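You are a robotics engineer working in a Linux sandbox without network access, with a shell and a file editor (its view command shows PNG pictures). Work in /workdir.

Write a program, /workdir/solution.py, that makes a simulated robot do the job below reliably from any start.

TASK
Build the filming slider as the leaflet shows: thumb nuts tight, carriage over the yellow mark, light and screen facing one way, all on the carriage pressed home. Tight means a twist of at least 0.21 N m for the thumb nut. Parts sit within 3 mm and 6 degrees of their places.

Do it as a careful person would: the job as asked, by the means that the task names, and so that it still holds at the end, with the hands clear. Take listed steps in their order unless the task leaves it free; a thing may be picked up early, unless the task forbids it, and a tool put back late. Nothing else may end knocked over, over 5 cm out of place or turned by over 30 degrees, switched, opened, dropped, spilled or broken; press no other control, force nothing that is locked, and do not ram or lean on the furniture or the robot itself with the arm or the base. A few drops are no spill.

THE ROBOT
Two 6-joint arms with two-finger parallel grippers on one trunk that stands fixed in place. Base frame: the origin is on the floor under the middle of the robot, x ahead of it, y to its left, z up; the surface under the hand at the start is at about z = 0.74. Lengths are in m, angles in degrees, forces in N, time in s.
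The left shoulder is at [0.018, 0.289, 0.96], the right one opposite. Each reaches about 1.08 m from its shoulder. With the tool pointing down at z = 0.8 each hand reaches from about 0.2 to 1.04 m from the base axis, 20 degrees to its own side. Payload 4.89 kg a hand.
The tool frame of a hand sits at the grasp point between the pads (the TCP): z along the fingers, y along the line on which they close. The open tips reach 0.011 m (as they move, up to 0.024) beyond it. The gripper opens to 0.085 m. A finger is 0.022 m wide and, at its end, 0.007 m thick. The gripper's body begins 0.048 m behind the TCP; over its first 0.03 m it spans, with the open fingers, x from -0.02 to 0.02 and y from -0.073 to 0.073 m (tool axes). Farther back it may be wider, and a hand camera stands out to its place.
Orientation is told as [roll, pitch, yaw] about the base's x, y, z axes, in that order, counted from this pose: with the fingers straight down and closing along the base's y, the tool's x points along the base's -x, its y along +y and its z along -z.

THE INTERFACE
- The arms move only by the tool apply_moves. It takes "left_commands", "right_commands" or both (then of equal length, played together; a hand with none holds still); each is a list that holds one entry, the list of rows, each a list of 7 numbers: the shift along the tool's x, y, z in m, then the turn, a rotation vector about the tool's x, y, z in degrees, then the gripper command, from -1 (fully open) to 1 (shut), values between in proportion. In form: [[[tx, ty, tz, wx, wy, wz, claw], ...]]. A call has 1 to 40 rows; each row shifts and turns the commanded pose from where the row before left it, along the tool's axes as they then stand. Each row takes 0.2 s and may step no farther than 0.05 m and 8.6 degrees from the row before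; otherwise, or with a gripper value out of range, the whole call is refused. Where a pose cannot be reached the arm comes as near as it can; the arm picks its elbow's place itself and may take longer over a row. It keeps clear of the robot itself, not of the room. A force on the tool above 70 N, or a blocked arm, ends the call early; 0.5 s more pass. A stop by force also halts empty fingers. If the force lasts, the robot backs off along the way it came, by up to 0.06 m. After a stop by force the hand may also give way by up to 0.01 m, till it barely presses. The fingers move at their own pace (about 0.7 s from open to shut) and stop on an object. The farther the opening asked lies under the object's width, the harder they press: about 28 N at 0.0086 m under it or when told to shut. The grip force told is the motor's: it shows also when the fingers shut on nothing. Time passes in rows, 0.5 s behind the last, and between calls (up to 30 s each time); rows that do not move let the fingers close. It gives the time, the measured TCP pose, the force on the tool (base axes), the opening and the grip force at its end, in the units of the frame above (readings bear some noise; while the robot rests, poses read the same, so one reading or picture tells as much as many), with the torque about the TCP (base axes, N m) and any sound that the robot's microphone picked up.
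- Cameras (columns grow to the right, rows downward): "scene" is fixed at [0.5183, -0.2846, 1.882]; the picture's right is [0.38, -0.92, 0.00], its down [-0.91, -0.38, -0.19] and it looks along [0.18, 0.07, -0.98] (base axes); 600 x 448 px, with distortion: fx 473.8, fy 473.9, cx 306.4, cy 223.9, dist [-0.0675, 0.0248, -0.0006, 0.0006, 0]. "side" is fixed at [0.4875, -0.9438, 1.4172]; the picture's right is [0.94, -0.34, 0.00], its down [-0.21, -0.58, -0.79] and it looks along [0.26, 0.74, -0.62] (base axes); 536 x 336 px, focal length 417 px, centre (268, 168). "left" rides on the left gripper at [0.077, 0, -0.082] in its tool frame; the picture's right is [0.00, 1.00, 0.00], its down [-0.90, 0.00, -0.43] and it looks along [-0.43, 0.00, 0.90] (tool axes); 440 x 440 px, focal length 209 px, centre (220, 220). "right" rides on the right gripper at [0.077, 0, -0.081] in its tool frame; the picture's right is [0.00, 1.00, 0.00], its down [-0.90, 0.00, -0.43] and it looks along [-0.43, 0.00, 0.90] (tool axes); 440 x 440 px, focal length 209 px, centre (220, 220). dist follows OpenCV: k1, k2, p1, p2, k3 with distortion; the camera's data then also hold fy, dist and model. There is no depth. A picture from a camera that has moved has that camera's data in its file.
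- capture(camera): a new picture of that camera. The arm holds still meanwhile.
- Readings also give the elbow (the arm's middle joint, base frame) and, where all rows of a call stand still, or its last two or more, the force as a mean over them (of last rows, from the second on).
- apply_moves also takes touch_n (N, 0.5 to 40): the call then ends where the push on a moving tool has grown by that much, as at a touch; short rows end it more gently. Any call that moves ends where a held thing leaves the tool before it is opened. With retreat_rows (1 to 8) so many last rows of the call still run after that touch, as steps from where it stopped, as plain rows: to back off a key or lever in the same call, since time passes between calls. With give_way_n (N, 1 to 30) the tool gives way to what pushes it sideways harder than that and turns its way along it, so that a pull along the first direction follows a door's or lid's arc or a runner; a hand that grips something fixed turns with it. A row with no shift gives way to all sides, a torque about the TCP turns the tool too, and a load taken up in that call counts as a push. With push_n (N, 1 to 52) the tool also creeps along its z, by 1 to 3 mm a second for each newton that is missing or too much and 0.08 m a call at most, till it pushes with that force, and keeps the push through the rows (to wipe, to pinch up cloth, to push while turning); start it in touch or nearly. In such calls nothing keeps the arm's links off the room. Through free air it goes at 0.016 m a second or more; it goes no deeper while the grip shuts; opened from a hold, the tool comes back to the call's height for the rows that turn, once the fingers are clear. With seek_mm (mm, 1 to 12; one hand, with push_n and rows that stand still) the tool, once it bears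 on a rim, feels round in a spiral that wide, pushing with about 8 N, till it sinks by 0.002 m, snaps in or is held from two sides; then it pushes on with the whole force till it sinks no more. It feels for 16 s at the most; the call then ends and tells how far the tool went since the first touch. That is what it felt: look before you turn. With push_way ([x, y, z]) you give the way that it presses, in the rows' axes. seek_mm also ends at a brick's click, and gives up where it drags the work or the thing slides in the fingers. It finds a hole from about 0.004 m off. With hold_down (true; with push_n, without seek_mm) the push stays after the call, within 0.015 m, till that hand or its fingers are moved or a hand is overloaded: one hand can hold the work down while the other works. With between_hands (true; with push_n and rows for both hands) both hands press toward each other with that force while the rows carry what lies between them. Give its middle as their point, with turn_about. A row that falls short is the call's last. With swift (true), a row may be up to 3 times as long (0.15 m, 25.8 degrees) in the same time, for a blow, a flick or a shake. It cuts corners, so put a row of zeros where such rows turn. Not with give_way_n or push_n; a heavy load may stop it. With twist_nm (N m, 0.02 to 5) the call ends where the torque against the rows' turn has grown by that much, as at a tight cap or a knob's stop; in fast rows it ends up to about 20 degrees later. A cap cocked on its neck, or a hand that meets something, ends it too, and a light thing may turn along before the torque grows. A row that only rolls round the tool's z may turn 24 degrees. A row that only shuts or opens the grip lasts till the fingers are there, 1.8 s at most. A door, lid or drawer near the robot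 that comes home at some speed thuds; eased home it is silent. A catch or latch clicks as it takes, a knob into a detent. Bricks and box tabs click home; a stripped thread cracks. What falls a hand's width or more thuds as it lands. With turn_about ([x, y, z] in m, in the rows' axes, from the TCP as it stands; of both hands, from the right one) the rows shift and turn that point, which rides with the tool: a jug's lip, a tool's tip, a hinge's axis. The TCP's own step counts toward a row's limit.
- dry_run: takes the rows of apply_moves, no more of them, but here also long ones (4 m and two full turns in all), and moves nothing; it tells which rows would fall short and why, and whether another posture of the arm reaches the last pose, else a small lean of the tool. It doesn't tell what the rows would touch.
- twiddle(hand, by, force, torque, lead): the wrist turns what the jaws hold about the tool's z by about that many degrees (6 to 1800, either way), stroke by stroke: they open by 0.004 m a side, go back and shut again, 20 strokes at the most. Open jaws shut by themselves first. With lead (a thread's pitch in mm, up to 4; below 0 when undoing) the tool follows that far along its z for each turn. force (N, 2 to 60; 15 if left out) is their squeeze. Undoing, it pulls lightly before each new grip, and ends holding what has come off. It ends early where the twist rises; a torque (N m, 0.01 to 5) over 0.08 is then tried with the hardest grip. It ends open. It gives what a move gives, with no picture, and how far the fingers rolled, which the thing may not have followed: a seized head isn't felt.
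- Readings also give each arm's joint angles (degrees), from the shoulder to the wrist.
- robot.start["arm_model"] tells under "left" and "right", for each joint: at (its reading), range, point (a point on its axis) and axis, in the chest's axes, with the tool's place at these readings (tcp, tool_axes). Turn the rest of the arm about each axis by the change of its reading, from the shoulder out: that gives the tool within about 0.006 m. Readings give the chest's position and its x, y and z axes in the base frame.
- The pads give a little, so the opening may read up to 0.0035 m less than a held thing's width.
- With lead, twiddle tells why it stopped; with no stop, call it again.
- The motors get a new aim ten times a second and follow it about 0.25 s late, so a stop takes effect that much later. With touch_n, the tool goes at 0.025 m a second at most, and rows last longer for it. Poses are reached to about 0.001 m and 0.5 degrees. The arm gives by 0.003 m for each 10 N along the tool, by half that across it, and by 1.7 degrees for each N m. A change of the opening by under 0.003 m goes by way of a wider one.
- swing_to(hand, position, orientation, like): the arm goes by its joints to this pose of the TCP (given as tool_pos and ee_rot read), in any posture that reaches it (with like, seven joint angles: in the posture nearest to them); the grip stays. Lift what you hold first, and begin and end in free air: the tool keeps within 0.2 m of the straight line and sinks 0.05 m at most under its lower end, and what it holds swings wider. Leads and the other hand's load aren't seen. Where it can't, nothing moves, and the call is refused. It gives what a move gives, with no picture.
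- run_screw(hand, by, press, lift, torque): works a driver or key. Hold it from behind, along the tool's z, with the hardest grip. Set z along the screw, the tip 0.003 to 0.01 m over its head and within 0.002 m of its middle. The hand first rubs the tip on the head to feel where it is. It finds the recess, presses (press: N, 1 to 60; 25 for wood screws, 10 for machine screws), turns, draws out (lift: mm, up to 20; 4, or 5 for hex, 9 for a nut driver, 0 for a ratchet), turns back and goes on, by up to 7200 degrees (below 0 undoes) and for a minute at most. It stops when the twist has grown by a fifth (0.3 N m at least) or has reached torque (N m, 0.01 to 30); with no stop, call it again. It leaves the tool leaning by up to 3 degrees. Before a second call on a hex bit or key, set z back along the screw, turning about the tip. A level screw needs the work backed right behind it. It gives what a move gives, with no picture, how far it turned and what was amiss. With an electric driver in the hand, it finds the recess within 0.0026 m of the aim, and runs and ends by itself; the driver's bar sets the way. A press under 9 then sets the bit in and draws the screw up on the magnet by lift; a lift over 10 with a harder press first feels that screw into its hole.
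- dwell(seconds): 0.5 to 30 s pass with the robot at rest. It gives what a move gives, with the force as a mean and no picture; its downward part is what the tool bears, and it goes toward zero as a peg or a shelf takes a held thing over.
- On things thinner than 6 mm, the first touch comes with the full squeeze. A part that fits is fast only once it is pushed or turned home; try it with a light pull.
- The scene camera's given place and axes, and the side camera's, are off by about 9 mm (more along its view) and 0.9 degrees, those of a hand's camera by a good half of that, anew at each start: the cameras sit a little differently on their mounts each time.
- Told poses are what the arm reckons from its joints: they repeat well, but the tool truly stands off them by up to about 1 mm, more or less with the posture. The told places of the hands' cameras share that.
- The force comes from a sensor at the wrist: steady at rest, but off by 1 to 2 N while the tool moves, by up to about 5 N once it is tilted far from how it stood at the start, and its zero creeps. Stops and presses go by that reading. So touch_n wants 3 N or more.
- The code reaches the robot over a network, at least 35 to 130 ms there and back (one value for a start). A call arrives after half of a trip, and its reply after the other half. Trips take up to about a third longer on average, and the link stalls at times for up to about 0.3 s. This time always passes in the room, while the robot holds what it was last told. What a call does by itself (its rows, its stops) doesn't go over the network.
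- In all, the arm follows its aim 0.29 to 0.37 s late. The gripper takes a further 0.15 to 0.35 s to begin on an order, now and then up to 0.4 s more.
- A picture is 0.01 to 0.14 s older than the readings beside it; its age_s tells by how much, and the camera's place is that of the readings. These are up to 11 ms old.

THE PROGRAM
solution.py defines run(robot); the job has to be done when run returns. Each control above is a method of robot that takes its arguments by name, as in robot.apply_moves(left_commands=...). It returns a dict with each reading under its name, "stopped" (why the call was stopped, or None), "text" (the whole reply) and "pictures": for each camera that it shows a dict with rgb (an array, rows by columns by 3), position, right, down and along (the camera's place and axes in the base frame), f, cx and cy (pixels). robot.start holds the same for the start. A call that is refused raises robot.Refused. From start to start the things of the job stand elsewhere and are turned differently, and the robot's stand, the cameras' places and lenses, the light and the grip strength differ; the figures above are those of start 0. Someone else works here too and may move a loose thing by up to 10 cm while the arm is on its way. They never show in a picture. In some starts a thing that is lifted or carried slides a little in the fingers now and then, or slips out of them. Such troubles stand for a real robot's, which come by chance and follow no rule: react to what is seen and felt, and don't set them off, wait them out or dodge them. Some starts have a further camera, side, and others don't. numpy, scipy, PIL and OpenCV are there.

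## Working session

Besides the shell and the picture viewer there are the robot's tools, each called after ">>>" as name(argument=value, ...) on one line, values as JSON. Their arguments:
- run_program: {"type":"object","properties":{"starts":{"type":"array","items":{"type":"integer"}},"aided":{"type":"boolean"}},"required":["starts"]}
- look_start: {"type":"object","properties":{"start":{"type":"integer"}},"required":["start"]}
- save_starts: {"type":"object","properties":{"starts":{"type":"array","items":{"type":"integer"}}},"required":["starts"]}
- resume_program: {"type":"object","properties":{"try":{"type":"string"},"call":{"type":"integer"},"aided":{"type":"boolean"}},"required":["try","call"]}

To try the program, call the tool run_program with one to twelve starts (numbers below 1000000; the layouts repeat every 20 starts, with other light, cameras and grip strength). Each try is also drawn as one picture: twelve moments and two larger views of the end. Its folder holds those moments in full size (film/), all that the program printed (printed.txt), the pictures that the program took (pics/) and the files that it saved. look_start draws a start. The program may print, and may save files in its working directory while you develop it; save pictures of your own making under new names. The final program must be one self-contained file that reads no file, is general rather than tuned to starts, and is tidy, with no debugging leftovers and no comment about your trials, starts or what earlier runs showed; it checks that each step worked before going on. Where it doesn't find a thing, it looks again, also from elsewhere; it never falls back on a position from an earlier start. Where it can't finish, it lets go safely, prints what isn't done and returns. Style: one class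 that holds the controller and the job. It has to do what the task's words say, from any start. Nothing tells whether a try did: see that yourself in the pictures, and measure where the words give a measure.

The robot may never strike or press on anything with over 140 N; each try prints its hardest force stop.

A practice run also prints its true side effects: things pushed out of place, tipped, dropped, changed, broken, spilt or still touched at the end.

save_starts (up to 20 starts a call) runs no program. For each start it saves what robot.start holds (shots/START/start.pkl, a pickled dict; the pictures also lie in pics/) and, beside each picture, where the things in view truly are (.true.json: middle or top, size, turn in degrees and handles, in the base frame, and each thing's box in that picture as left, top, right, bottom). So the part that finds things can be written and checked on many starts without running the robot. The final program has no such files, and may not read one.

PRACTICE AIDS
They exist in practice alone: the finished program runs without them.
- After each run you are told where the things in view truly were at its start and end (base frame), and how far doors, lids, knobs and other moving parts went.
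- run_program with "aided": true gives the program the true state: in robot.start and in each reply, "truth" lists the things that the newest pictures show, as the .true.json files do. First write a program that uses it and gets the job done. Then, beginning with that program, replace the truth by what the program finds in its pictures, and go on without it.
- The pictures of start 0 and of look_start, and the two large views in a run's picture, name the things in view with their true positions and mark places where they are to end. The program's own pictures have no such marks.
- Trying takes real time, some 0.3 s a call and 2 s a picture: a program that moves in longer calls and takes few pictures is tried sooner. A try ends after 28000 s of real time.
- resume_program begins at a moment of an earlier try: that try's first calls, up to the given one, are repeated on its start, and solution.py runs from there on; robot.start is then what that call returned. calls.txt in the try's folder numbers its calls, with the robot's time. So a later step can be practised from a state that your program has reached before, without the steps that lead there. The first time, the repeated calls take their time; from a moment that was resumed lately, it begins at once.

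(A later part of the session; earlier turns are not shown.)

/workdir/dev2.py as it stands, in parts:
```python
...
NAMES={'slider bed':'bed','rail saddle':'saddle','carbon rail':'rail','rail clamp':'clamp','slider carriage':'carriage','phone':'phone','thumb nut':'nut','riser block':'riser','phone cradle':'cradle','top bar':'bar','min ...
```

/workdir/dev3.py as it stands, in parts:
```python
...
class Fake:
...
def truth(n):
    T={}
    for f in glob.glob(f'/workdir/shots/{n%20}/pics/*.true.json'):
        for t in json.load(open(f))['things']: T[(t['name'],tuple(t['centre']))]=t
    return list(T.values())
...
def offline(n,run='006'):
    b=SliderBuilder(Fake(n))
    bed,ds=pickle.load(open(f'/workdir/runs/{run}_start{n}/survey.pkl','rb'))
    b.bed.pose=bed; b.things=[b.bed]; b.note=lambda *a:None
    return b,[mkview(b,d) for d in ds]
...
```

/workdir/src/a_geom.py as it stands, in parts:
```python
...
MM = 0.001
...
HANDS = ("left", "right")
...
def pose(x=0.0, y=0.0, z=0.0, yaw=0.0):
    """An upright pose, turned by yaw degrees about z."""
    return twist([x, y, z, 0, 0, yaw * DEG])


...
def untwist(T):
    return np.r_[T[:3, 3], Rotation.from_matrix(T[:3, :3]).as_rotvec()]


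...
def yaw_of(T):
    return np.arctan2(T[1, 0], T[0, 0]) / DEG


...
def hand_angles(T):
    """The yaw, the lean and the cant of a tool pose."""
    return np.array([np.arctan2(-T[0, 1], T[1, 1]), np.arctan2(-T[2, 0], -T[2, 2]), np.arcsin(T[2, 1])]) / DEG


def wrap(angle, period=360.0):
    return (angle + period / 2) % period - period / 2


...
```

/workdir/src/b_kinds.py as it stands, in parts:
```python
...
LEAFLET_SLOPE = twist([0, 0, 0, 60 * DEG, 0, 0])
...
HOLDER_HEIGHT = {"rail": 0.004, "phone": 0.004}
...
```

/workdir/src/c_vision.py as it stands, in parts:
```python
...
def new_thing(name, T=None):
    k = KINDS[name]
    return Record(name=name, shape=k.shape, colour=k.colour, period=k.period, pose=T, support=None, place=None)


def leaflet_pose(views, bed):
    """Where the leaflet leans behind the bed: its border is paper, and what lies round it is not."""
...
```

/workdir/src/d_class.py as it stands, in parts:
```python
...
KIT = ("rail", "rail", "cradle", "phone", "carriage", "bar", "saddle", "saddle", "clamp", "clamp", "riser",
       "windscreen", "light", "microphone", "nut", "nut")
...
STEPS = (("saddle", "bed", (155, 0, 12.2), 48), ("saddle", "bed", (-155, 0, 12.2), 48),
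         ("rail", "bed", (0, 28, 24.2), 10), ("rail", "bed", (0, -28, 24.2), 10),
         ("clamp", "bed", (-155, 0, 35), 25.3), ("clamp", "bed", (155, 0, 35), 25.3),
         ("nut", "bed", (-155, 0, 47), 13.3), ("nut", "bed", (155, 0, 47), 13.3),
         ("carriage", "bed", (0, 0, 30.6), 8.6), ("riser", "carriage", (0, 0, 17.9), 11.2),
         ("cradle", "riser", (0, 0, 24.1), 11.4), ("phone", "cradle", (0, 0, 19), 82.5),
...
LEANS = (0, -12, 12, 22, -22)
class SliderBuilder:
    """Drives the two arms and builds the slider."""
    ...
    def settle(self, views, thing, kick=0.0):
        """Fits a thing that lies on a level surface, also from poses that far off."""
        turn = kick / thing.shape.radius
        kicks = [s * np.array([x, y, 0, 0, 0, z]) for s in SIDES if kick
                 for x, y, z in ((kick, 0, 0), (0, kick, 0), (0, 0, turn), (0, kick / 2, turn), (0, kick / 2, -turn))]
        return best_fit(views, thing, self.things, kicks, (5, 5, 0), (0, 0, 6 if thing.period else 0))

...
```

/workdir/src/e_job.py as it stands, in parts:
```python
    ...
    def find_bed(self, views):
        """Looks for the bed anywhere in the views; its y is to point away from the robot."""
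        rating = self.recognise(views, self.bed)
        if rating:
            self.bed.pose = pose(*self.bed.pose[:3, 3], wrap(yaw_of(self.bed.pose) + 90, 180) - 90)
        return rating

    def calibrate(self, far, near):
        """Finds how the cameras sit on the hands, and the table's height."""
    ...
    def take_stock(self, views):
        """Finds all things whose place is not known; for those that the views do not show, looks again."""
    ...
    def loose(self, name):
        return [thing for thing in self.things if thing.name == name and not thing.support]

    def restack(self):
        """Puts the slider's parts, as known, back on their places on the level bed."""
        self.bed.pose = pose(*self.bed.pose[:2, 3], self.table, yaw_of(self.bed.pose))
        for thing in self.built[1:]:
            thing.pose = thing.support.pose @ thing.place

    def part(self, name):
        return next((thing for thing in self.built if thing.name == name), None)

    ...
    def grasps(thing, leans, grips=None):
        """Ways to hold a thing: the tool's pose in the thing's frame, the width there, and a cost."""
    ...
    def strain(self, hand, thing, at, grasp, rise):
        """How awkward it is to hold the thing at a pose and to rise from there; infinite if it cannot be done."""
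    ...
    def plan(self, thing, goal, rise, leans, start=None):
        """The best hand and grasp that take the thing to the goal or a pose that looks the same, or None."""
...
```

```bash
cd /workdir; grep -vE "^(hold|bed|tower|support|sight|match|grasped|near|gauge)" runs/016*/log.txt | cut -c1-190 | awk '/^hover/{p=1} /^CHECKPOINT/{p=0} /^(STEP|REGRIP)/{print} /^REGRIP/{p=1} p' | grep -v "look"
```

```text
STEP phone right (-71.95 -2.091e-12 5.567e-12) 2.852
hover [1.10 1.12 101.06 | -0.04 -0.02 0.38]
   #351 930.3 apply r 5  (0.5888 -0.1447 0.9921) F (-0.2 0.1 -1.9) T (0 -0.01 0.01) w 0.0079 42.6 
hover [0.51 0.54 90.18 | 0.02 0.02 -0.11]
   #353 932.4 apply r 3  (0.589 -0.1446 0.9895) F (-0.3 0 -1.9) T (0.02 -0.04 0.02) w 0.0079 42.9 
   #354 933.5 apply r 2  (0.589 -0.1447 0.9886) F (0 0.3 -2) T (-0.03 0 0.01) w 0.0079 42.7 
   #355 934.7 apply r 2  (0.589 -0.1452 0.9876) F (0 0.1 -2.1) T (0 0.01 0.01) w 0.0079 43.4 
   #356 943.4 apply r 40 {'touch_n': 4} (0.5886 -0.1449 0.9272) F (0.3 -0.1 -1.7) T (0.03 0.05 0.02) w 0.0079 43.3 
   #357 946.6 apply r 12 {'touch_n': 4} (0.5885 -0.145 0.9098) F (-0.3 0 -2) T (0.02 -0.04 0.01) w 0.0079 43.1 
   #358 949.9 apply r 13 {'touch_n': 3.5} (0.5884 -0.1447 0.9031) F (0.1 -0.3 -1.6) T (0.06 0.02 0.01) w 0.0079 43.3 
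down [0.35 0.47 1.18 | 0.02 0.02 -0.11] ()
   #359 951.2 apply r 3  (0.5884 -0.1447 0.9026) F (-0.3 -0.1 -1.7) T (0.04 -0.03 0.01) w 0.0079 43.4 
   #360 952.6 apply r 3  (0.5884 -0.1447 0.9027) F (-0.3 0.1 -1.8) T (0.01 -0.04 0) w 0.0079 42.2 
   #361 953.9 apply r 3  (0.5885 -0.1449 0.9024) F (0.2 0.1 0.1) T (0.01 0.02 -0.02) w 0.0079 42.7 
pressed True 2.2 [0.02 0.36 0.48 | 0.02 0.12 0.39] ()
   #362 955.5 apply r 2  (0.5884 -0.1448 0.9016) F (-0.2 0.2 -0.5) T (0 0 0.02) w 0.0195 0 
   #363 958.0 apply r 9  (0.5877 -0.145 0.9844) F (-0.2 0.1 -1) T (0.02 -0.03 -0.02) w 0.0195 0.2 
   #364 960.1 apply r 3  (0.5877 -0.145 1.025) F (0 -0.1 -0.8) T (0.05 -0.01 -0.02) w 0.0851 0.1 
placed phone [-0.63 0.22 0.32 | -0.07 1.07 0.19] (1 99)
STEP bar right (91.84 -1.597e-13 -6.444e-13) 3.359
hover [0.48 1.18 28.10 | -0.29 -0.10 0.13]
   #379 981.0 apply r 5  (0.5884 -0.1449 0.9456) F (-0.1 -0.3 -1) T (0.07 0 0.02) w 0.0241 42.9 
hover [0.50 -0.21 17.09 | 0.21 -0.18 0.22]
   #381 982.8 apply r 3  (0.5885 -0.145 0.943) F (0.1 0.4 -1.5) T (-0.02 0.02 0.03) w 0.0241 43.1 
   #382 988.9 apply r 27 {'touch_n': 3.5} (0.5884 -0.1447 0.9303) F (-0.3 -0.5 0.7) T (0.18 -0.06 0.05) w 0.0241 42.7 
down [0.52 -0.22 1.80 | 0.21 0.22 -0.18] ()
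   #383 990.2 apply r 3  (0.5884 -0.1447 0.9303) F (-0.1 -0.5 0.7) T (0.17 -0.04 0.04) w 0.0241 42.7 
   #384 991.6 apply r 3  (0.5884 -0.1447 0.9303) F (0 -0.2 0.3) T (0.14 -0.03 0.03) w 0.0241 42.8 
   #385 992.9 apply r 3  (0.5885 -0.1448 0.929) F (0.2 -0.3 -0.9) T (0.07 -0.1 0) w 0.0241 42.8 
      >  (heard: snap, pop)
pressed True 0.6 [0.42 -0.36 0.50 | 0.12 0.22 -0.28] (snap pop)
   #386 994.5 apply r 2  (0.5881 -0.1448 0.929) F (0.1 0.2 -0.4) T (-0.01 0.03 0) w 0.0353 0 
   #387 996.0 apply r 4  (0.5876 -0.1449 0.9634) F (-0.2 -0.1 -1) T (0.03 -0.01 0) w 0.0353 0.1 
   #388 998.3 apply r 4  (0.5881 -0.1447 1.003) F (-0.1 -0.3 -1.1) T (0.07 0 0.01) w 0.0848 0 
placed bar [-0.01 0.05 -0.16 | 0.60 -0.26 -0.09] (0.9574 257)
STEP light right (2.801 1.153e-12 -6.24e-13) 2.433
hover [0.59 -0.50 28.94 | -0.12 -0.44 0.23]
   #405 1024.4 apply r 4  (0.5876 -0.181 0.9862) F (0.4 -0.1 -0.8) T (0.04 0.06 0.01) w 0.0221 42.7 
hover [-0.11 -0.38 19.30 | 0.03 0.07 0.17]
   #407 1026.2 apply r 3  (0.5876 -0.1809 0.9835) F (0.1 -0.2 -0.9) T (0.05 0.04 0.01) w 0.0221 42.9 
   #408 1033.2 apply r 31 {'touch_n': 3.5} (0.5877 -0.1812 0.9681) F (0 0.4 1.8) T (0.05 0.02 0.01) w 0.0221 42.7 
down [-0.30 -0.41 1.20 | 0.03 0.07 0.17] ()
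   #409 1034.5 apply r 3  (0.5876 -0.1812 0.968) F (0 0.1 1.9) T (0.08 0.02 0) w 0.0221 42.7 
   #410 1035.8 apply r 3  (0.5874 -0.1806 0.9673) F (-0.2 0.7 0.7) T (0.13 0.08 0.02) w 0.0221 42.9 
      >  (heard: snap)
pressed True 1.6 [0.39 -0.01 0.41 | 0.13 -0.03 0.17] (snap)
   #411 1037.4 apply r 2  (0.5872 -0.1816 0.9664) F (0 0 -0.4) T (0.03 0.03 0.02) w 0.0327 0.1 
   #412 1039.5 apply r 7  (0.5872 -0.1812 1.03) F (-0.1 -0.1 -0.9) T (0.04 -0.02 -0.01) w 0.0327 0.1 
   #413 1041.1 apply r 4  (0.5871 -0.1812 1.07) F (0 -0.3 -1) T (0.05 0.01 -0.01) w 0.0851 0.1 
placed light [0.14 -0.01 -0.61 | -0.02 0.70 0.25] (0.9637 163)
STEP microphone right (20 1.112e-12 -1.333e-13) 1.567
hover [-0.65 -0.78 29.98 | 0.02 -0.27 0.39]
   #428 1066.1 apply r 5  (0.5873 -0.111 0.989) F (-0.4 0 -0.9) T (0.03 -0.05 0.02) w 0.0182 42.8 
hover [0.21 -0.21 19.78 | -0.05 0.14 -0.07]
   #430 1068.3 apply r 3  (0.5872 -0.111 0.9863) F (0 0 -1) T (0.03 0.02 0.01) w 0.0182 42.8 
   #431 1075.5 apply r 32 {'touch_n': 3.5} (0.5872 -0.1107 0.9711) F (-0.2 -0.1 -0.4) T (0.02 -0.02 0.01) w 0.0182 43.2 
down [0.08 0.07 1.88 | -0.05 0.14 -0.07] ()
   #432 1076.8 apply r 3  (0.5872 -0.1107 0.9708) F (0.2 -0.1 1.8) T (0.06 0.01 0) w 0.0182 42.5 
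   #433 1078.2 apply r 3  (0.5871 -0.1107 0.9708) F (-0.1 -0.1 1.9) T (0.03 -0.03 0.02) w 0.0182 43.2 
   #434 1079.5 apply r 3  (0.5872 -0.1107 0.9707) F (0 0.1 2) T (0 0 0.01) w 0.0182 42.7 
   #435 1080.9 apply r 3  (0.5872 -0.1107 0.9707) F (0 0 2.1) T (0.03 0 0.02) w 0.0182 43 
   #436 1082.2 apply r 3  (0.5873 -0.1109 0.9696) F (0.4 0.1 2.5) T (-0.01 -0.05 0.02) w 0.0182 43 
      >  (heard: snap)
pressed True 3.5 [0.33 -0.17 0.38 | -0.11 0.01 -0.07] (snap)
   #437 1083.7 apply r 2  (0.5867 -0.1107 0.9685) F (-0.3 -0.2 -0.4) T (0.04 -0.03 0.01) w 0.029 0.1 
   #438 1085.9 apply r 7  (0.587 -0.1109 1.036) F (-0.1 0.1 -0.7) T (-0.01 0 0) w 0.029 0.2 
   #439 1088.1 apply r 4  (0.5871 -0.1109 1.076) F (0 0 -0.8) T (0.04 0 -0.01) w 0.0851 0.1 
placed microphone [0.37 0.20 0.08 | 0.35 -0.87 0.15] (0.8976 155)
STEP windscreen left (-9.891e-26 -8.19e-14 -5.56e-14) 1.258
hover [-0.53 0.45 47.69 | 0.18 -0.48 0.22]
   #455 1119.1 apply l 5  (0.5877 -0.1118 1.015) F (-0.6 0.4 0.4) T (-0.07 -0.09 0.03) w 0.034 24.7 
hover [-0.18 -0.35 36.58 | 0.19 0.23 -0.33]
   #457 1121.3 apply l 3  (0.5877 -0.1113 1.012) F (-0.3 0.6 0.2) T (-0.09 -0.05 0.02) w 0.034 24.8 
   #458 1122.4 apply l 2  (0.5883 -0.1113 1.011) F (-0.5 0.7 0.1) T (-0.11 -0.08 0.02) w 0.034 24.8 
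   #459 1126.6 apply l 17 {'touch_n': 4} (0.5882 -0.1115 0.9854) F (-0.9 0.7 0.2) T (-0.11 -0.14 0.03) w 0.034 24.5 
   #460 1129.7 apply l 12 {'touch_n': 3.5} (0.588 -0.1117 0.9798) F (-0.2 1 -0.4) T (-0.15 -0.04 0.02) w 0.034 24.8 
down [0.23 -0.32 1.78 | -0.21 -0.07 0.17] ()
   #461 1131.1 apply l 3  (0.588 -0.1117 0.9799) F (-0.4 0.5 0) T (-0.09 -0.07 0.02) w 0.034 24.7 
   #462 1132.4 apply l 3  (0.5879 -0.1116 0.9791) F (-0.6 0.2 0.5) T (-0.06 -0.08 0.03) w 0.034 24.5 
   #463 1133.8 apply l 3  (0.5879 -0.1116 0.9791) F (-0.5 0.6 0.4) T (-0.12 -0.08 0.03) w 0.034 24.6 
   #464 1135.1 apply l 3  (0.5881 -0.1118 0.9779) F (-0.8 0.3 -0.4) T (-0.17 -0.08 0.03) w 0.034 24.7 
      >  (heard: snap)
pressed True -0.5 [0.44 -0.37 -0.12 | -0.31 -0.17 0.17] (snap)
   #465 1136.6 apply l 2  (0.5881 -0.1118 0.9779) F (-0.7 0.3 -0.8) T (-0.05 -0.11 0.02) w 0.0452 0 
   #466 1138.6 apply l 6  (0.5877 -0.1117 1.029) F (-0.5 1 -0.6) T (-0.15 -0.08 0) w 0.0452 0 
   #467 1140.1 apply l 4  (0.5879 -0.1116 1.069) F (-0.1 0.7 -1) T (-0.1 -0.02 0) w 0.0851 0.1 
placed windscreen [-0.17 0.15 0.50 | 0.06 -0.01 -0.00] (0.9854 101)
REGRIP 1.408 right (0.4108 50 6.296e-17) 0.05
REGRIP 1.408 right (0.4108 50 6.296e-17) 0.05
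   #469 1146.5 apply l 24  (0.4218 0.66 1.042) F (-0.1 0.4 -0.2) T (-0.09 -0.01 0.02) w 0.0851 0.1 
   #470 1151.7 apply r 22  (0.5048 -0.147 0.8649) F (1.1 -0.8 -0.5) T (0.09 0.08 0.05) w 0.0851 0.1 
   #472 1154.4 apply r 7  (0.5363 -0.1458 0.838) F (0.5 -0.6 -0.5) T (0.06 0.01 0.03) w 0.0663 0.1 
   #473 1157.2 apply r 10 {'touch_n': 6} (0.567 -0.1464 0.8127) F (0.7 -0.6 -0.8) T (0.07 0.01 0.03) w 0.0663 0.1 
   #474 1158.1 apply r 1  (0.567 -0.1464 0.8128) F (0.7 -0.7 -0.6) T (0.07 0.03 0.03) w 0.0663 0.1 
   #476 1160.6 apply r 2  (0.5671 -0.1459 0.8132) F (0.8 -0.8 -0.9) T (0.07 -0.01 0.04) w 0.0502 42.3 
      >  (heard: snap)
regripped (snap snap)
   #477 1162.3 apply r 2  (0.5671 -0.1459 0.8131) F (0.7 -0.7 -0.5) T (0.08 0.05 0.04) w 0.0663 0 
   #478 1164.9 apply r 9  (0.506 -0.1468 0.8644) F (0.8 -0.7 -1.1) T (0.09 -0.02 0.03) w 0.0663 0.1 
   #480 1167.2 apply l 5  (0.42 0.6604 1.04) F (-0.5 0.4 0.1) T (-0.07 -0.07 0.02) w 0.0851 0 
   #481 1172.2 apply r 21  (0.4195 -0.6581 1.041) F (0 0.2 -0.5) T (-0.01 0.03 0) w 0.0663 0.1 
```

```bash
cd /workdir && cat > t20.py <<'EOF'
exec(open('dev3.py').read())
np.set_printoptions(suppress=True,precision=2,linewidth=150)
def fromtruth(n):
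    b=SliderBuilder(Fake(n)); b.note=lambda *a:None
    tr=truth(n); b.lost=[]
    for x in tr:
        name=NAMES.get(x['name'])
        if not name: continue
        t=b.bed if name=='bed' else new_thing(name)
        yaw=x['yaw'] if name!='bed' else wrap(x['yaw']+90,180)-90
        t.pose=pose(*x['centre'][:2],0.74+HOLDER_HEIGHT.get(name,0),yaw); b.things.append(t)
    rails=b.loose('rail'); ph=b.loose('phone')
    if len(rails)==2: b.things.append(new_thing("rack", pose(*(rails[0].pose + rails[1].pose)[:2, 3] / 2, 0.74,yaw_of(rails[0].pose))))
    if ph: b.things.append(new_thing("stand", pose(*ph[0].pose[:2, 3], 0.74, yaw_of(ph[0].pose))))
    l=new_thing('leaflet',b.bed.pose@pose(0,0.2)@LEAFLET_SLOPE); b.things+=[l,new_thing('prop',b.bed.pose@pose(0,0.2))]
    return b
if __name__=='__main__':
  for n in map(int,sys.argv[1:]):
    b=fromtruth(n); out=[]
    for name, under, at, travel in STEPS:
        support=b.part(under)
        place, travel = pose(*MM * np.array(at)), travel * MM
        if not b.loose(name) or support is None: out.append(name+':unseen'); continue
        leans = (0,) if name == "nut" else LEANS
        plans = list(filter(None,[b.plan(thing, support.pose @ place, travel + 0.02, leans) for thing in b.loose(name)]))
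        if plans:
            p=min(plans,key=lambda p:p.cost); t=p.thing
            if p.cost>14: out.append('%s:%s%.0f(%.0f)'%(name,p.hand[0],hand_angles(t.pose@p.grasp.pose)[1],p.cost))
        else: t=b.loose(name)[0]; out.append(name+':NONE')
        t.support,t.place=support,place; b.built.append(t); b.restack()
    print(n,b.bed.pose[:2,3],' '.join(out),flush=True)
EOF
(python3 t20.py 0 1 2 3 4 5 6 7 8 9 > v/a.txt 2>&1 & python3 t20.py 10 11 12 13 14 15 16 17 18 19 > v/b.txt 2>&1; wait); cat v/a.txt v/b.txt
```

```text
0 [ 0.8  -0.12] saddle:NONE riser:r12(18) light:NONE microphone:l22(26) windscreen:unseen
1 [ 0.75 -0.03] saddle:l12(23) bar:NONE microphone:l12(17) windscreen:unseen
2 [ 0.59 -0.15] carriage:NONE windscreen:unseen
3 [ 0.59 -0.02] saddle:NONE windscreen:unseen
4 [ 0.64 -0.01] riser:l12(15) windscreen:unseen
5 [ 0.66 -0.17] clamp:NONE microphone:l12(15) windscreen:unseen
6 [ 0.62 -0.06] windscreen:unseen
7 [ 0.7  -0.08] windscreen:unseen
8 [ 0.62 -0.04] windscreen:unseen
9 [ 0.72 -0.05] bar:NONE windscreen:unseen
10 [ 0.61 -0.01] windscreen:unseen
11 [ 0.81 -0.04] clamp:r12(23) bar:NONE light:NONE microphone:l12(17) windscreen:unseen
12 [ 0.68 -0.01] windscreen:unseen
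13 [ 0.63 -0.18] saddle:r22(29) clamp:r22(29) cradle:NONE windscreen:unseen
14 [ 0.65 -0.15] clamp:NONE windscreen:unseen
15 [ 0.74 -0.11] microphone:NONE windscreen:unseen
16 [ 0.58 -0.05] light:NONE windscreen:unseen
17 [ 0.73 -0.09] saddle:l12(26) nut:NONE windscreen:unseen
18 [ 0.71 -0.17] bar:r12(20) windscreen:unseen
19 [ 0.6  -0.05] windscreen:unseen
```

```bash
cd /workdir && sed -i 's/pose(0,0.2)@LEAFLET_SLOPE/pose(0,0.5)@LEAFLET_SLOPE/; s/b.bed.pose@pose(0,0.2))\]/b.bed.pose@pose(0,0.5))]/' t20.py && (python3 t20.py 0 1 2 3 5 9 > v/a.txt 2>&1 & python3 t20.py 11 13 14 15 16 17 > v/b.txt 2>&1; wait); cat v/a.txt v/b.txt
cat > t10.py <<'EOF'
exec(open('dev3.py').read())
np.set_printoptions(suppress=True,precision=2,linewidth=150)
def surveyed(n):
    b,views=offline(n)
    far=[v for k,v in enumerate(views) if k<2 or (k-2)%6<3]; near=[v for k,v in enumerate(views) if not(k<2 or (k-2)%6<3)]
    b.note=lambda *a: print('    ',*[np.round(x,2) if not isinstance(x,str) else x for x in a],end='')
    print(n,'bed ratings',[round(b.find_bed([v]),2) for v in far[:2]])
    b.calibrate(far,near)
    leaflet = new_thing("leaflet", leaflet_pose(far, b.bed)[1] @ LEAFLET_SLOPE)
    b.settle(far, leaflet)
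    b.things += [leaflet, new_thing("prop", leaflet.pose @ inv(LEAFLET_SLOPE))]
    b.take_stock(far+near)
    rails, (phone,) = b.loose("rail"), b.loose("phone")
    b.things.append(new_thing("rack", pose(*(rails[0].pose + rails[1].pose)[:2, 3] / 2, b.table,yaw_of(rails[0].pose))))
    b.things.append(new_thing("stand", pose(*phone.pose[:2, 3], b.table, yaw_of(phone.pose))))
    b.area = cv2.convexHull(np.float32([thing.pose[:2, 3] for thing in b.things if thing.name in KIT]))
    print('\nleaflet',untwist(inv(b.bed.pose)@b.things[2].pose))
    return b
if __name__=='__main__':
  for n in map(int,sys.argv[1:]):
    b=surveyed(n); out=[]
    for name, under, at, travel in STEPS:
        support=b.part(under)
        place, travel = pose(*MM * np.array(at)), travel * MM
        leans = (0,) if name == "nut" else LEANS
        plans = list(filter(None,[b.plan(thing, support.pose @ place, travel + 0.02, leans) for thing in b.loose(name)]))
        if plans:
            p=min(plans,key=lambda p:p.cost); t=p.thing
            if p.cost>14: out.append('%s:%s%.0f(%.0f)'%(name,p.hand[0],hand_angles(t.pose@p.grasp.pose)[1],p.cost))
        else: t=b.loose(name)[0]; out.append(name+':NONE')
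        t.support,t.place=support,place; b.built.append(t); b.restack()
    print(n,' '.join(out),flush=True)
EOF
(python3 t10.py 0 2 3 > v/a.txt 2>&1 & python3 t10.py 11 16 18 > v/b.txt 2>&1; wait); cat v/a.txt v/b.txt
```

```text
0 [ 0.8  -0.12] saddle:NONE riser:r12(18) light:NONE microphone:l22(26) windscreen:unseen
1 [ 0.75 -0.03] saddle:l12(23) bar:l-12(27) microphone:l12(17) windscreen:unseen
2 [ 0.59 -0.15] windscreen:unseen
3 [ 0.59 -0.02] windscreen:unseen
5 [ 0.66 -0.17] microphone:l12(15) windscreen:unseen
9 [ 0.72 -0.05] bar:NONE windscreen:unseen
11 [ 0.81 -0.04] clamp:r12(23) bar:NONE light:NONE microphone:l12(17) windscreen:unseen
13 [ 0.63 -0.18] saddle:r22(29) clamp:r22(29) cradle:NONE windscreen:unseen
14 [ 0.65 -0.15] clamp:NONE windscreen:unseen
15 [ 0.74 -0.11] microphone:l12(23) windscreen:unseen
16 [ 0.58 -0.05] windscreen:unseen
17 [ 0.73 -0.09] saddle:l12(26) nut:NONE windscreen:unseen
0 bed ratings [0.59, 0.58]
     calibrated [0.87 0.89 0.75 0.92 0.87 0.91 0.92 0.88 0.78 0.76 0.79 0.87 0.85 0.68]     found rail 0.66     found rail 0.56     found cradle 0.58     found phone 0.5     facing -5.52     found carriage 0.73     found bar 0.56     found saddle 0.6     found saddle 0.56     found clamp 0.77     found clamp 0.76     found riser 0.63     found windscreen 0.47     found light 0.67     facing -7.71     found microphone 0.55     found nut 0.63     found nut 0.62
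leaflet [ 0.06  0.18  0.   -0.    0.    0.2 ]
0 saddle:NONE riser:r12(18) light:NONE microphone:l22(26) windscreen:l22(31)
2 bed ratings [0.2, 0.68]
     calibrated [0.92 0.94 0.78 0.92 0.9  0.8  0.91 0.9  0.9  0.88 0.82 0.89 0.86 0.75]     found rail 0.6     found rail 0.49     found cradle 0.52     found phone 0.48     facing -2.45     found carriage 0.73     found bar 0.53     found saddle 0.66     found saddle 0.64     found clamp 0.78     found clamp 0.74     found riser 0.73     found windscreen 0.7     found light 0.52     facing -7.52     found microphone 0.62     found nut 0.6     found nut 0.56
leaflet [ 0.1   0.24  0.    0.   -0.    0.11]
2 
3 bed ratings [0.45, 0.51]
     calibrated [0.91 0.88 0.7  0.86 0.81 0.79 0.9  0.86 0.8  0.79 0.84 0.83 0.81 0.85]     found rail 0.6     found rail 0.47     found cradle 0.53     found phone 0.53     facing 4.87     found carriage 0.7     found bar 0.5     found saddle 0.49     found saddle 0.48     found clamp 0.71     found clamp 0.64     found riser 0.61     found windscreen 0.6     found light 0.62     facing -3.26     found microphone 0.56     found nut 0.61     found nut 0.52
leaflet [ 0.08  0.22  0.   -0.   -0.    0.19]
3 saddle:l12(18)
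11 bed ratings [0.59, 0.45]
     calibrated [0.91 0.84 0.88 0.95 0.93 0.81 0.91 0.86 0.92 0.91 0.75 0.83 0.85 0.73]     found rail 0.69     found rail 0.61     found cradle 0.51     found phone 0.52     facing 5.82     found carriage 0.79     found bar 0.54     found saddle 0.69     found saddle 0.69     found clamp 0.75     found clamp 0.7     found riser 0.71     found windscreen 0.73     found light 0.67     facing 4.29     found microphone 0.62     found nut 0.61     found nut 0.55
leaflet [-0.01  0.21  0.   -0.    0.    0.2 ]
11 clamp:r12(23) bar:NONE light:NONE microphone:l12(17) windscreen:l12(21)
16 bed ratings [0.47, 0.59]
     calibrated [0.92 0.91 0.85 0.95 0.93 0.9  0.92 0.89 0.79 0.9  0.83 0.85 0.88 0.8 ]     found rail 0.64     found rail 0.63     found cradle 0.59     found phone 0.56     facing -2.59     found carriage 0.76     found bar 0.57     found saddle 0.68     found saddle 0.63     found clamp 0.8     found clamp 0.73     found riser 0.68     found windscreen 0.71     found light 0.59     facing 2.74     found microphone 0.65     found nut 0.65     found nut 0.61
leaflet [ 0.03  0.23  0.   -0.    0.    0.12]
16 light:l12(22)
18 bed ratings [0.45, 0.5]
     calibrated [0.74 0.91 0.69 0.87 0.76 0.82 0.9  0.91 0.78 0.7  0.75 0.87 0.88 0.79]     found rail 0.53     found rail 0.5     found cradle 0.55     found phone 0.5     facing -1.9     found carriage 0.67     found bar 0.54     found saddle 0.56     found saddle 0.5     found clamp 0.78     found clamp 0.68     found riser 0.53     found windscreen 0.62     found light 0.45     facing 6.75     found microphone 0.63     found nut 0.62     found nut 0.56
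leaflet [ 0.09  0.21  0.   -0.    0.   -0.12]
18 bar:NONE windscreen:l12(19)
```

```bash
cd /workdir && cat > t21.py <<'EOF'
__name__='x'
exec(open('t20.py').read())
for n in map(int,sys.argv[1:]):
    b=fromtruth(n)
    for name, under, at, travel in STEPS[:-1]:
        support=b.part(under)
        place, travel = pose(*MM * np.array(at)), travel * MM
        leans = (0,) if name == "nut" else LEANS
        plans = list(filter(None,[b.plan(thing, support.pose @ place, travel + 0.02, leans) for thing in b.loose(name)]))
        if plans:
            p=min(plans,key=lambda p:p.cost); t=p.thing
        else:
            t=b.loose(name)[0]
            print(n,name,t.pose[:2,3],round(yaw_of(t.pose)),'goal',(support.pose@place)[:3,3])
            for hand in HANDS:
                for lab,T,rise in (('start',t.pose,t.shape.high[2]+.02),('goal',support.pose@place,travel+.02)):
                    ok=[]
                    for g in b.grasps(t,(0,-12,12,22,-22,32,-32,42,-42)):
                        if np.isfinite(b.strain(hand,t,T,g,rise)): ok.append('%.0f/%.0f/%.0f'%(*hand_angles(g.pose)[:2],g.width*1000))
                    print('   ',hand,lab,' '.join(ok[:24]))
        t.support,t.place=support,place; b.built.append(t); b.restack()
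EOF
(python3 t21.py 0 9 11 > v/a.txt 2>&1 & python3 t21.py 13 14 17 > v/b.txt 2>&1; wait); cat v/a.txt v/b.txt
```

```text
0 saddle [0.95 0.25] 88 goal [ 0.78 -0.28  0.75]
    left start -90/0/30 -90/12/30 -90/22/30 -90/32/30 -90/42/30
    left goal 90/32/30 -90/-32/30
    right start 
    right goal 90/0/30 90/-12/30 90/12/30 90/22/30 90/-22/30 90/32/30 90/-32/30
0 light [0.93 0.07] 105 goal [ 0.8  -0.09  0.92]
    left start -0/-12/22 -0/-22/22 -0/-32/22 -0/-42/22 180/12/22 180/22/22 180/32/22 180/42/22 90/-12/56 90/-22/56 90/-32/56 90/-42/56 -90/12/56 -90/22/56
    left goal -0/12/22 -0/22/22 -0/32/22 -0/42/22 180/-12/22 180/-22/22 180/-32/22 180/-42/22 90/12/56 90/22/56 90/32/56 90/42/56
    right start 
    right goal -0/0/22 -0/-12/22 -0/12/22 -0/22/22 -0/-22/22 -0/-32/22 -0/-42/22 180/0/22 180/-12/22 180/12/22 180/22/22 180/-22/22 180/32/22 180/42/22 90/0/56 90/-12/56 90/12/56 90/22/56 90/32/56 90/42/56
9 bar [ 0.8  -0.12] -89 goal [ 0.72 -0.05  0.9 ]
    left start 
    left goal -0/0/24 -0/-12/24 -0/12/24 -0/22/24 -0/-22/24 -0/32/24 -0/42/24 180/0/24 180/-12/24 180/12/24 180/22/24 180/-22/24 180/-32/24 180/-42/24
    right start 
    right goal -0/0/24 -0/-12/24 -0/12/24 -0/22/24 -0/-22/24 -0/32/24 -0/-32/24 -0/42/24 -0/-42/24 180/0/24 180/-12/24 180/12/24 180/22/24 180/-22/24 180/32/24 180/-32/24 180/42/24 180/-42/24
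11 bar [ 0.94 -0.02] -82 goal [ 0.81 -0.04  0.9 ]
    left start -0/32/24 -0/42/24 180/-32/24 180/-42/24
    left goal -0/0/24 -0/12/24 -0/22/24 -0/32/24 -0/42/24 180/0/24 180/-12/24 180/-22/24 180/-32/24 180/-42/24
    right start 
    right goal -0/0/24 -0/-12/24 -0/12/24 -0/-22/24 -0/-32/24 -0/-42/24 180/0/24 180/-12/24 180/12/24 180/22/24 180/32/24 180/42/24
11 light [1.01 0.33] 139 goal [ 0.81 -0.    0.92]
    left start -0/-22/22 -0/-32/22 -0/-42/22 180/22/22 180/32/22 180/42/22 90/-22/56 90/-32/56 90/-42/56 -90/22/56 -90/32/56 -90/42/56
    left goal -0/0/22 -0/12/22 -0/22/22 -0/32/22 -0/42/22 180/0/22 180/-12/22 180/-22/22 180/-32/22 180/-42/22 90/0/56 90/12/56 90/22/56 90/32/56 90/42/56
    right start 
    right goal -0/0/22 -0/-12/22 -0/-22/22 -0/-32/22 -0/-42/22 180/0/22 180/12/22 180/22/22 180/32/22 180/42/22 90/0/56 90/12/56 90/22/56 90/32/56 90/42/56
13 cradle [ 0.62 -0.47] -90 goal [ 0.63 -0.18  0.81]
    left start 
    left goal -0/-8/36 180/-8/36
    right start 
    right goal -0/-8/36 180/-8/36
14 clamp [ 0.45 -0.54] 178 goal [ 0.66 -0.31  0.78]
    left start 
    left goal 90/12/30 90/22/30 90/32/30 90/42/30 -90/-12/30 -90/-22/30 -90/-32/30 -90/-42/30
    right start 90/-32/30 90/-42/30 -90/32/30 -90/42/30
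    right goal 90/0/30 90/-12/30 90/12/30 90/22/30 90/-22/30 90/32/30 90/-32/30 90/42/30 90/-42/30
17 nut [0.94 0.27] 100 goal [ 0.73 -0.24  0.79]
    left start -0/0/28 -0/-12/28 -0/-22/28 -0/-32/28 -0/-42/28 20/0/28 20/-12/28 20/-22/28 20/-32/28 20/-42/28 40/0/28 40/-12/28 40/-22/28 40/-32/28 40/-42/28 120/0/28 120/-12/28 120/-22/28 120/-32/28 120/-42/28 140/0/28 140/-12/28 140/-22/28 140/-32/28
    left goal -0/12/28 -0/22/28 -0/32/28 -0/42/28 20/12/28 20/22/28 20/32/28 20/42/28 40/12/28 40/22/28 40/32/28 40/42/28 60/12/28 60/22/28 60/32/28 60/42/28 80/12/28 80/22/28 80/32/28 80/42/28 100/22/28 100/32/28 100/42/28 120/32/28
    right start 
    right goal -0/0/28 -0/-12/28 -0/12/28 -0/22/28 -0/-22/28 -0/32/28 -0/-32/28 -0/42/28 20/0/28 20/-12/28 20/12/28 20/22/28 20/-22/28 20/32/28 20/-32/28 20/42/28 20/-42/28 40/0/28 40/-12/28 40/12/28 40/22/28 40/-22/28 40/32/28 40/-32/28
```

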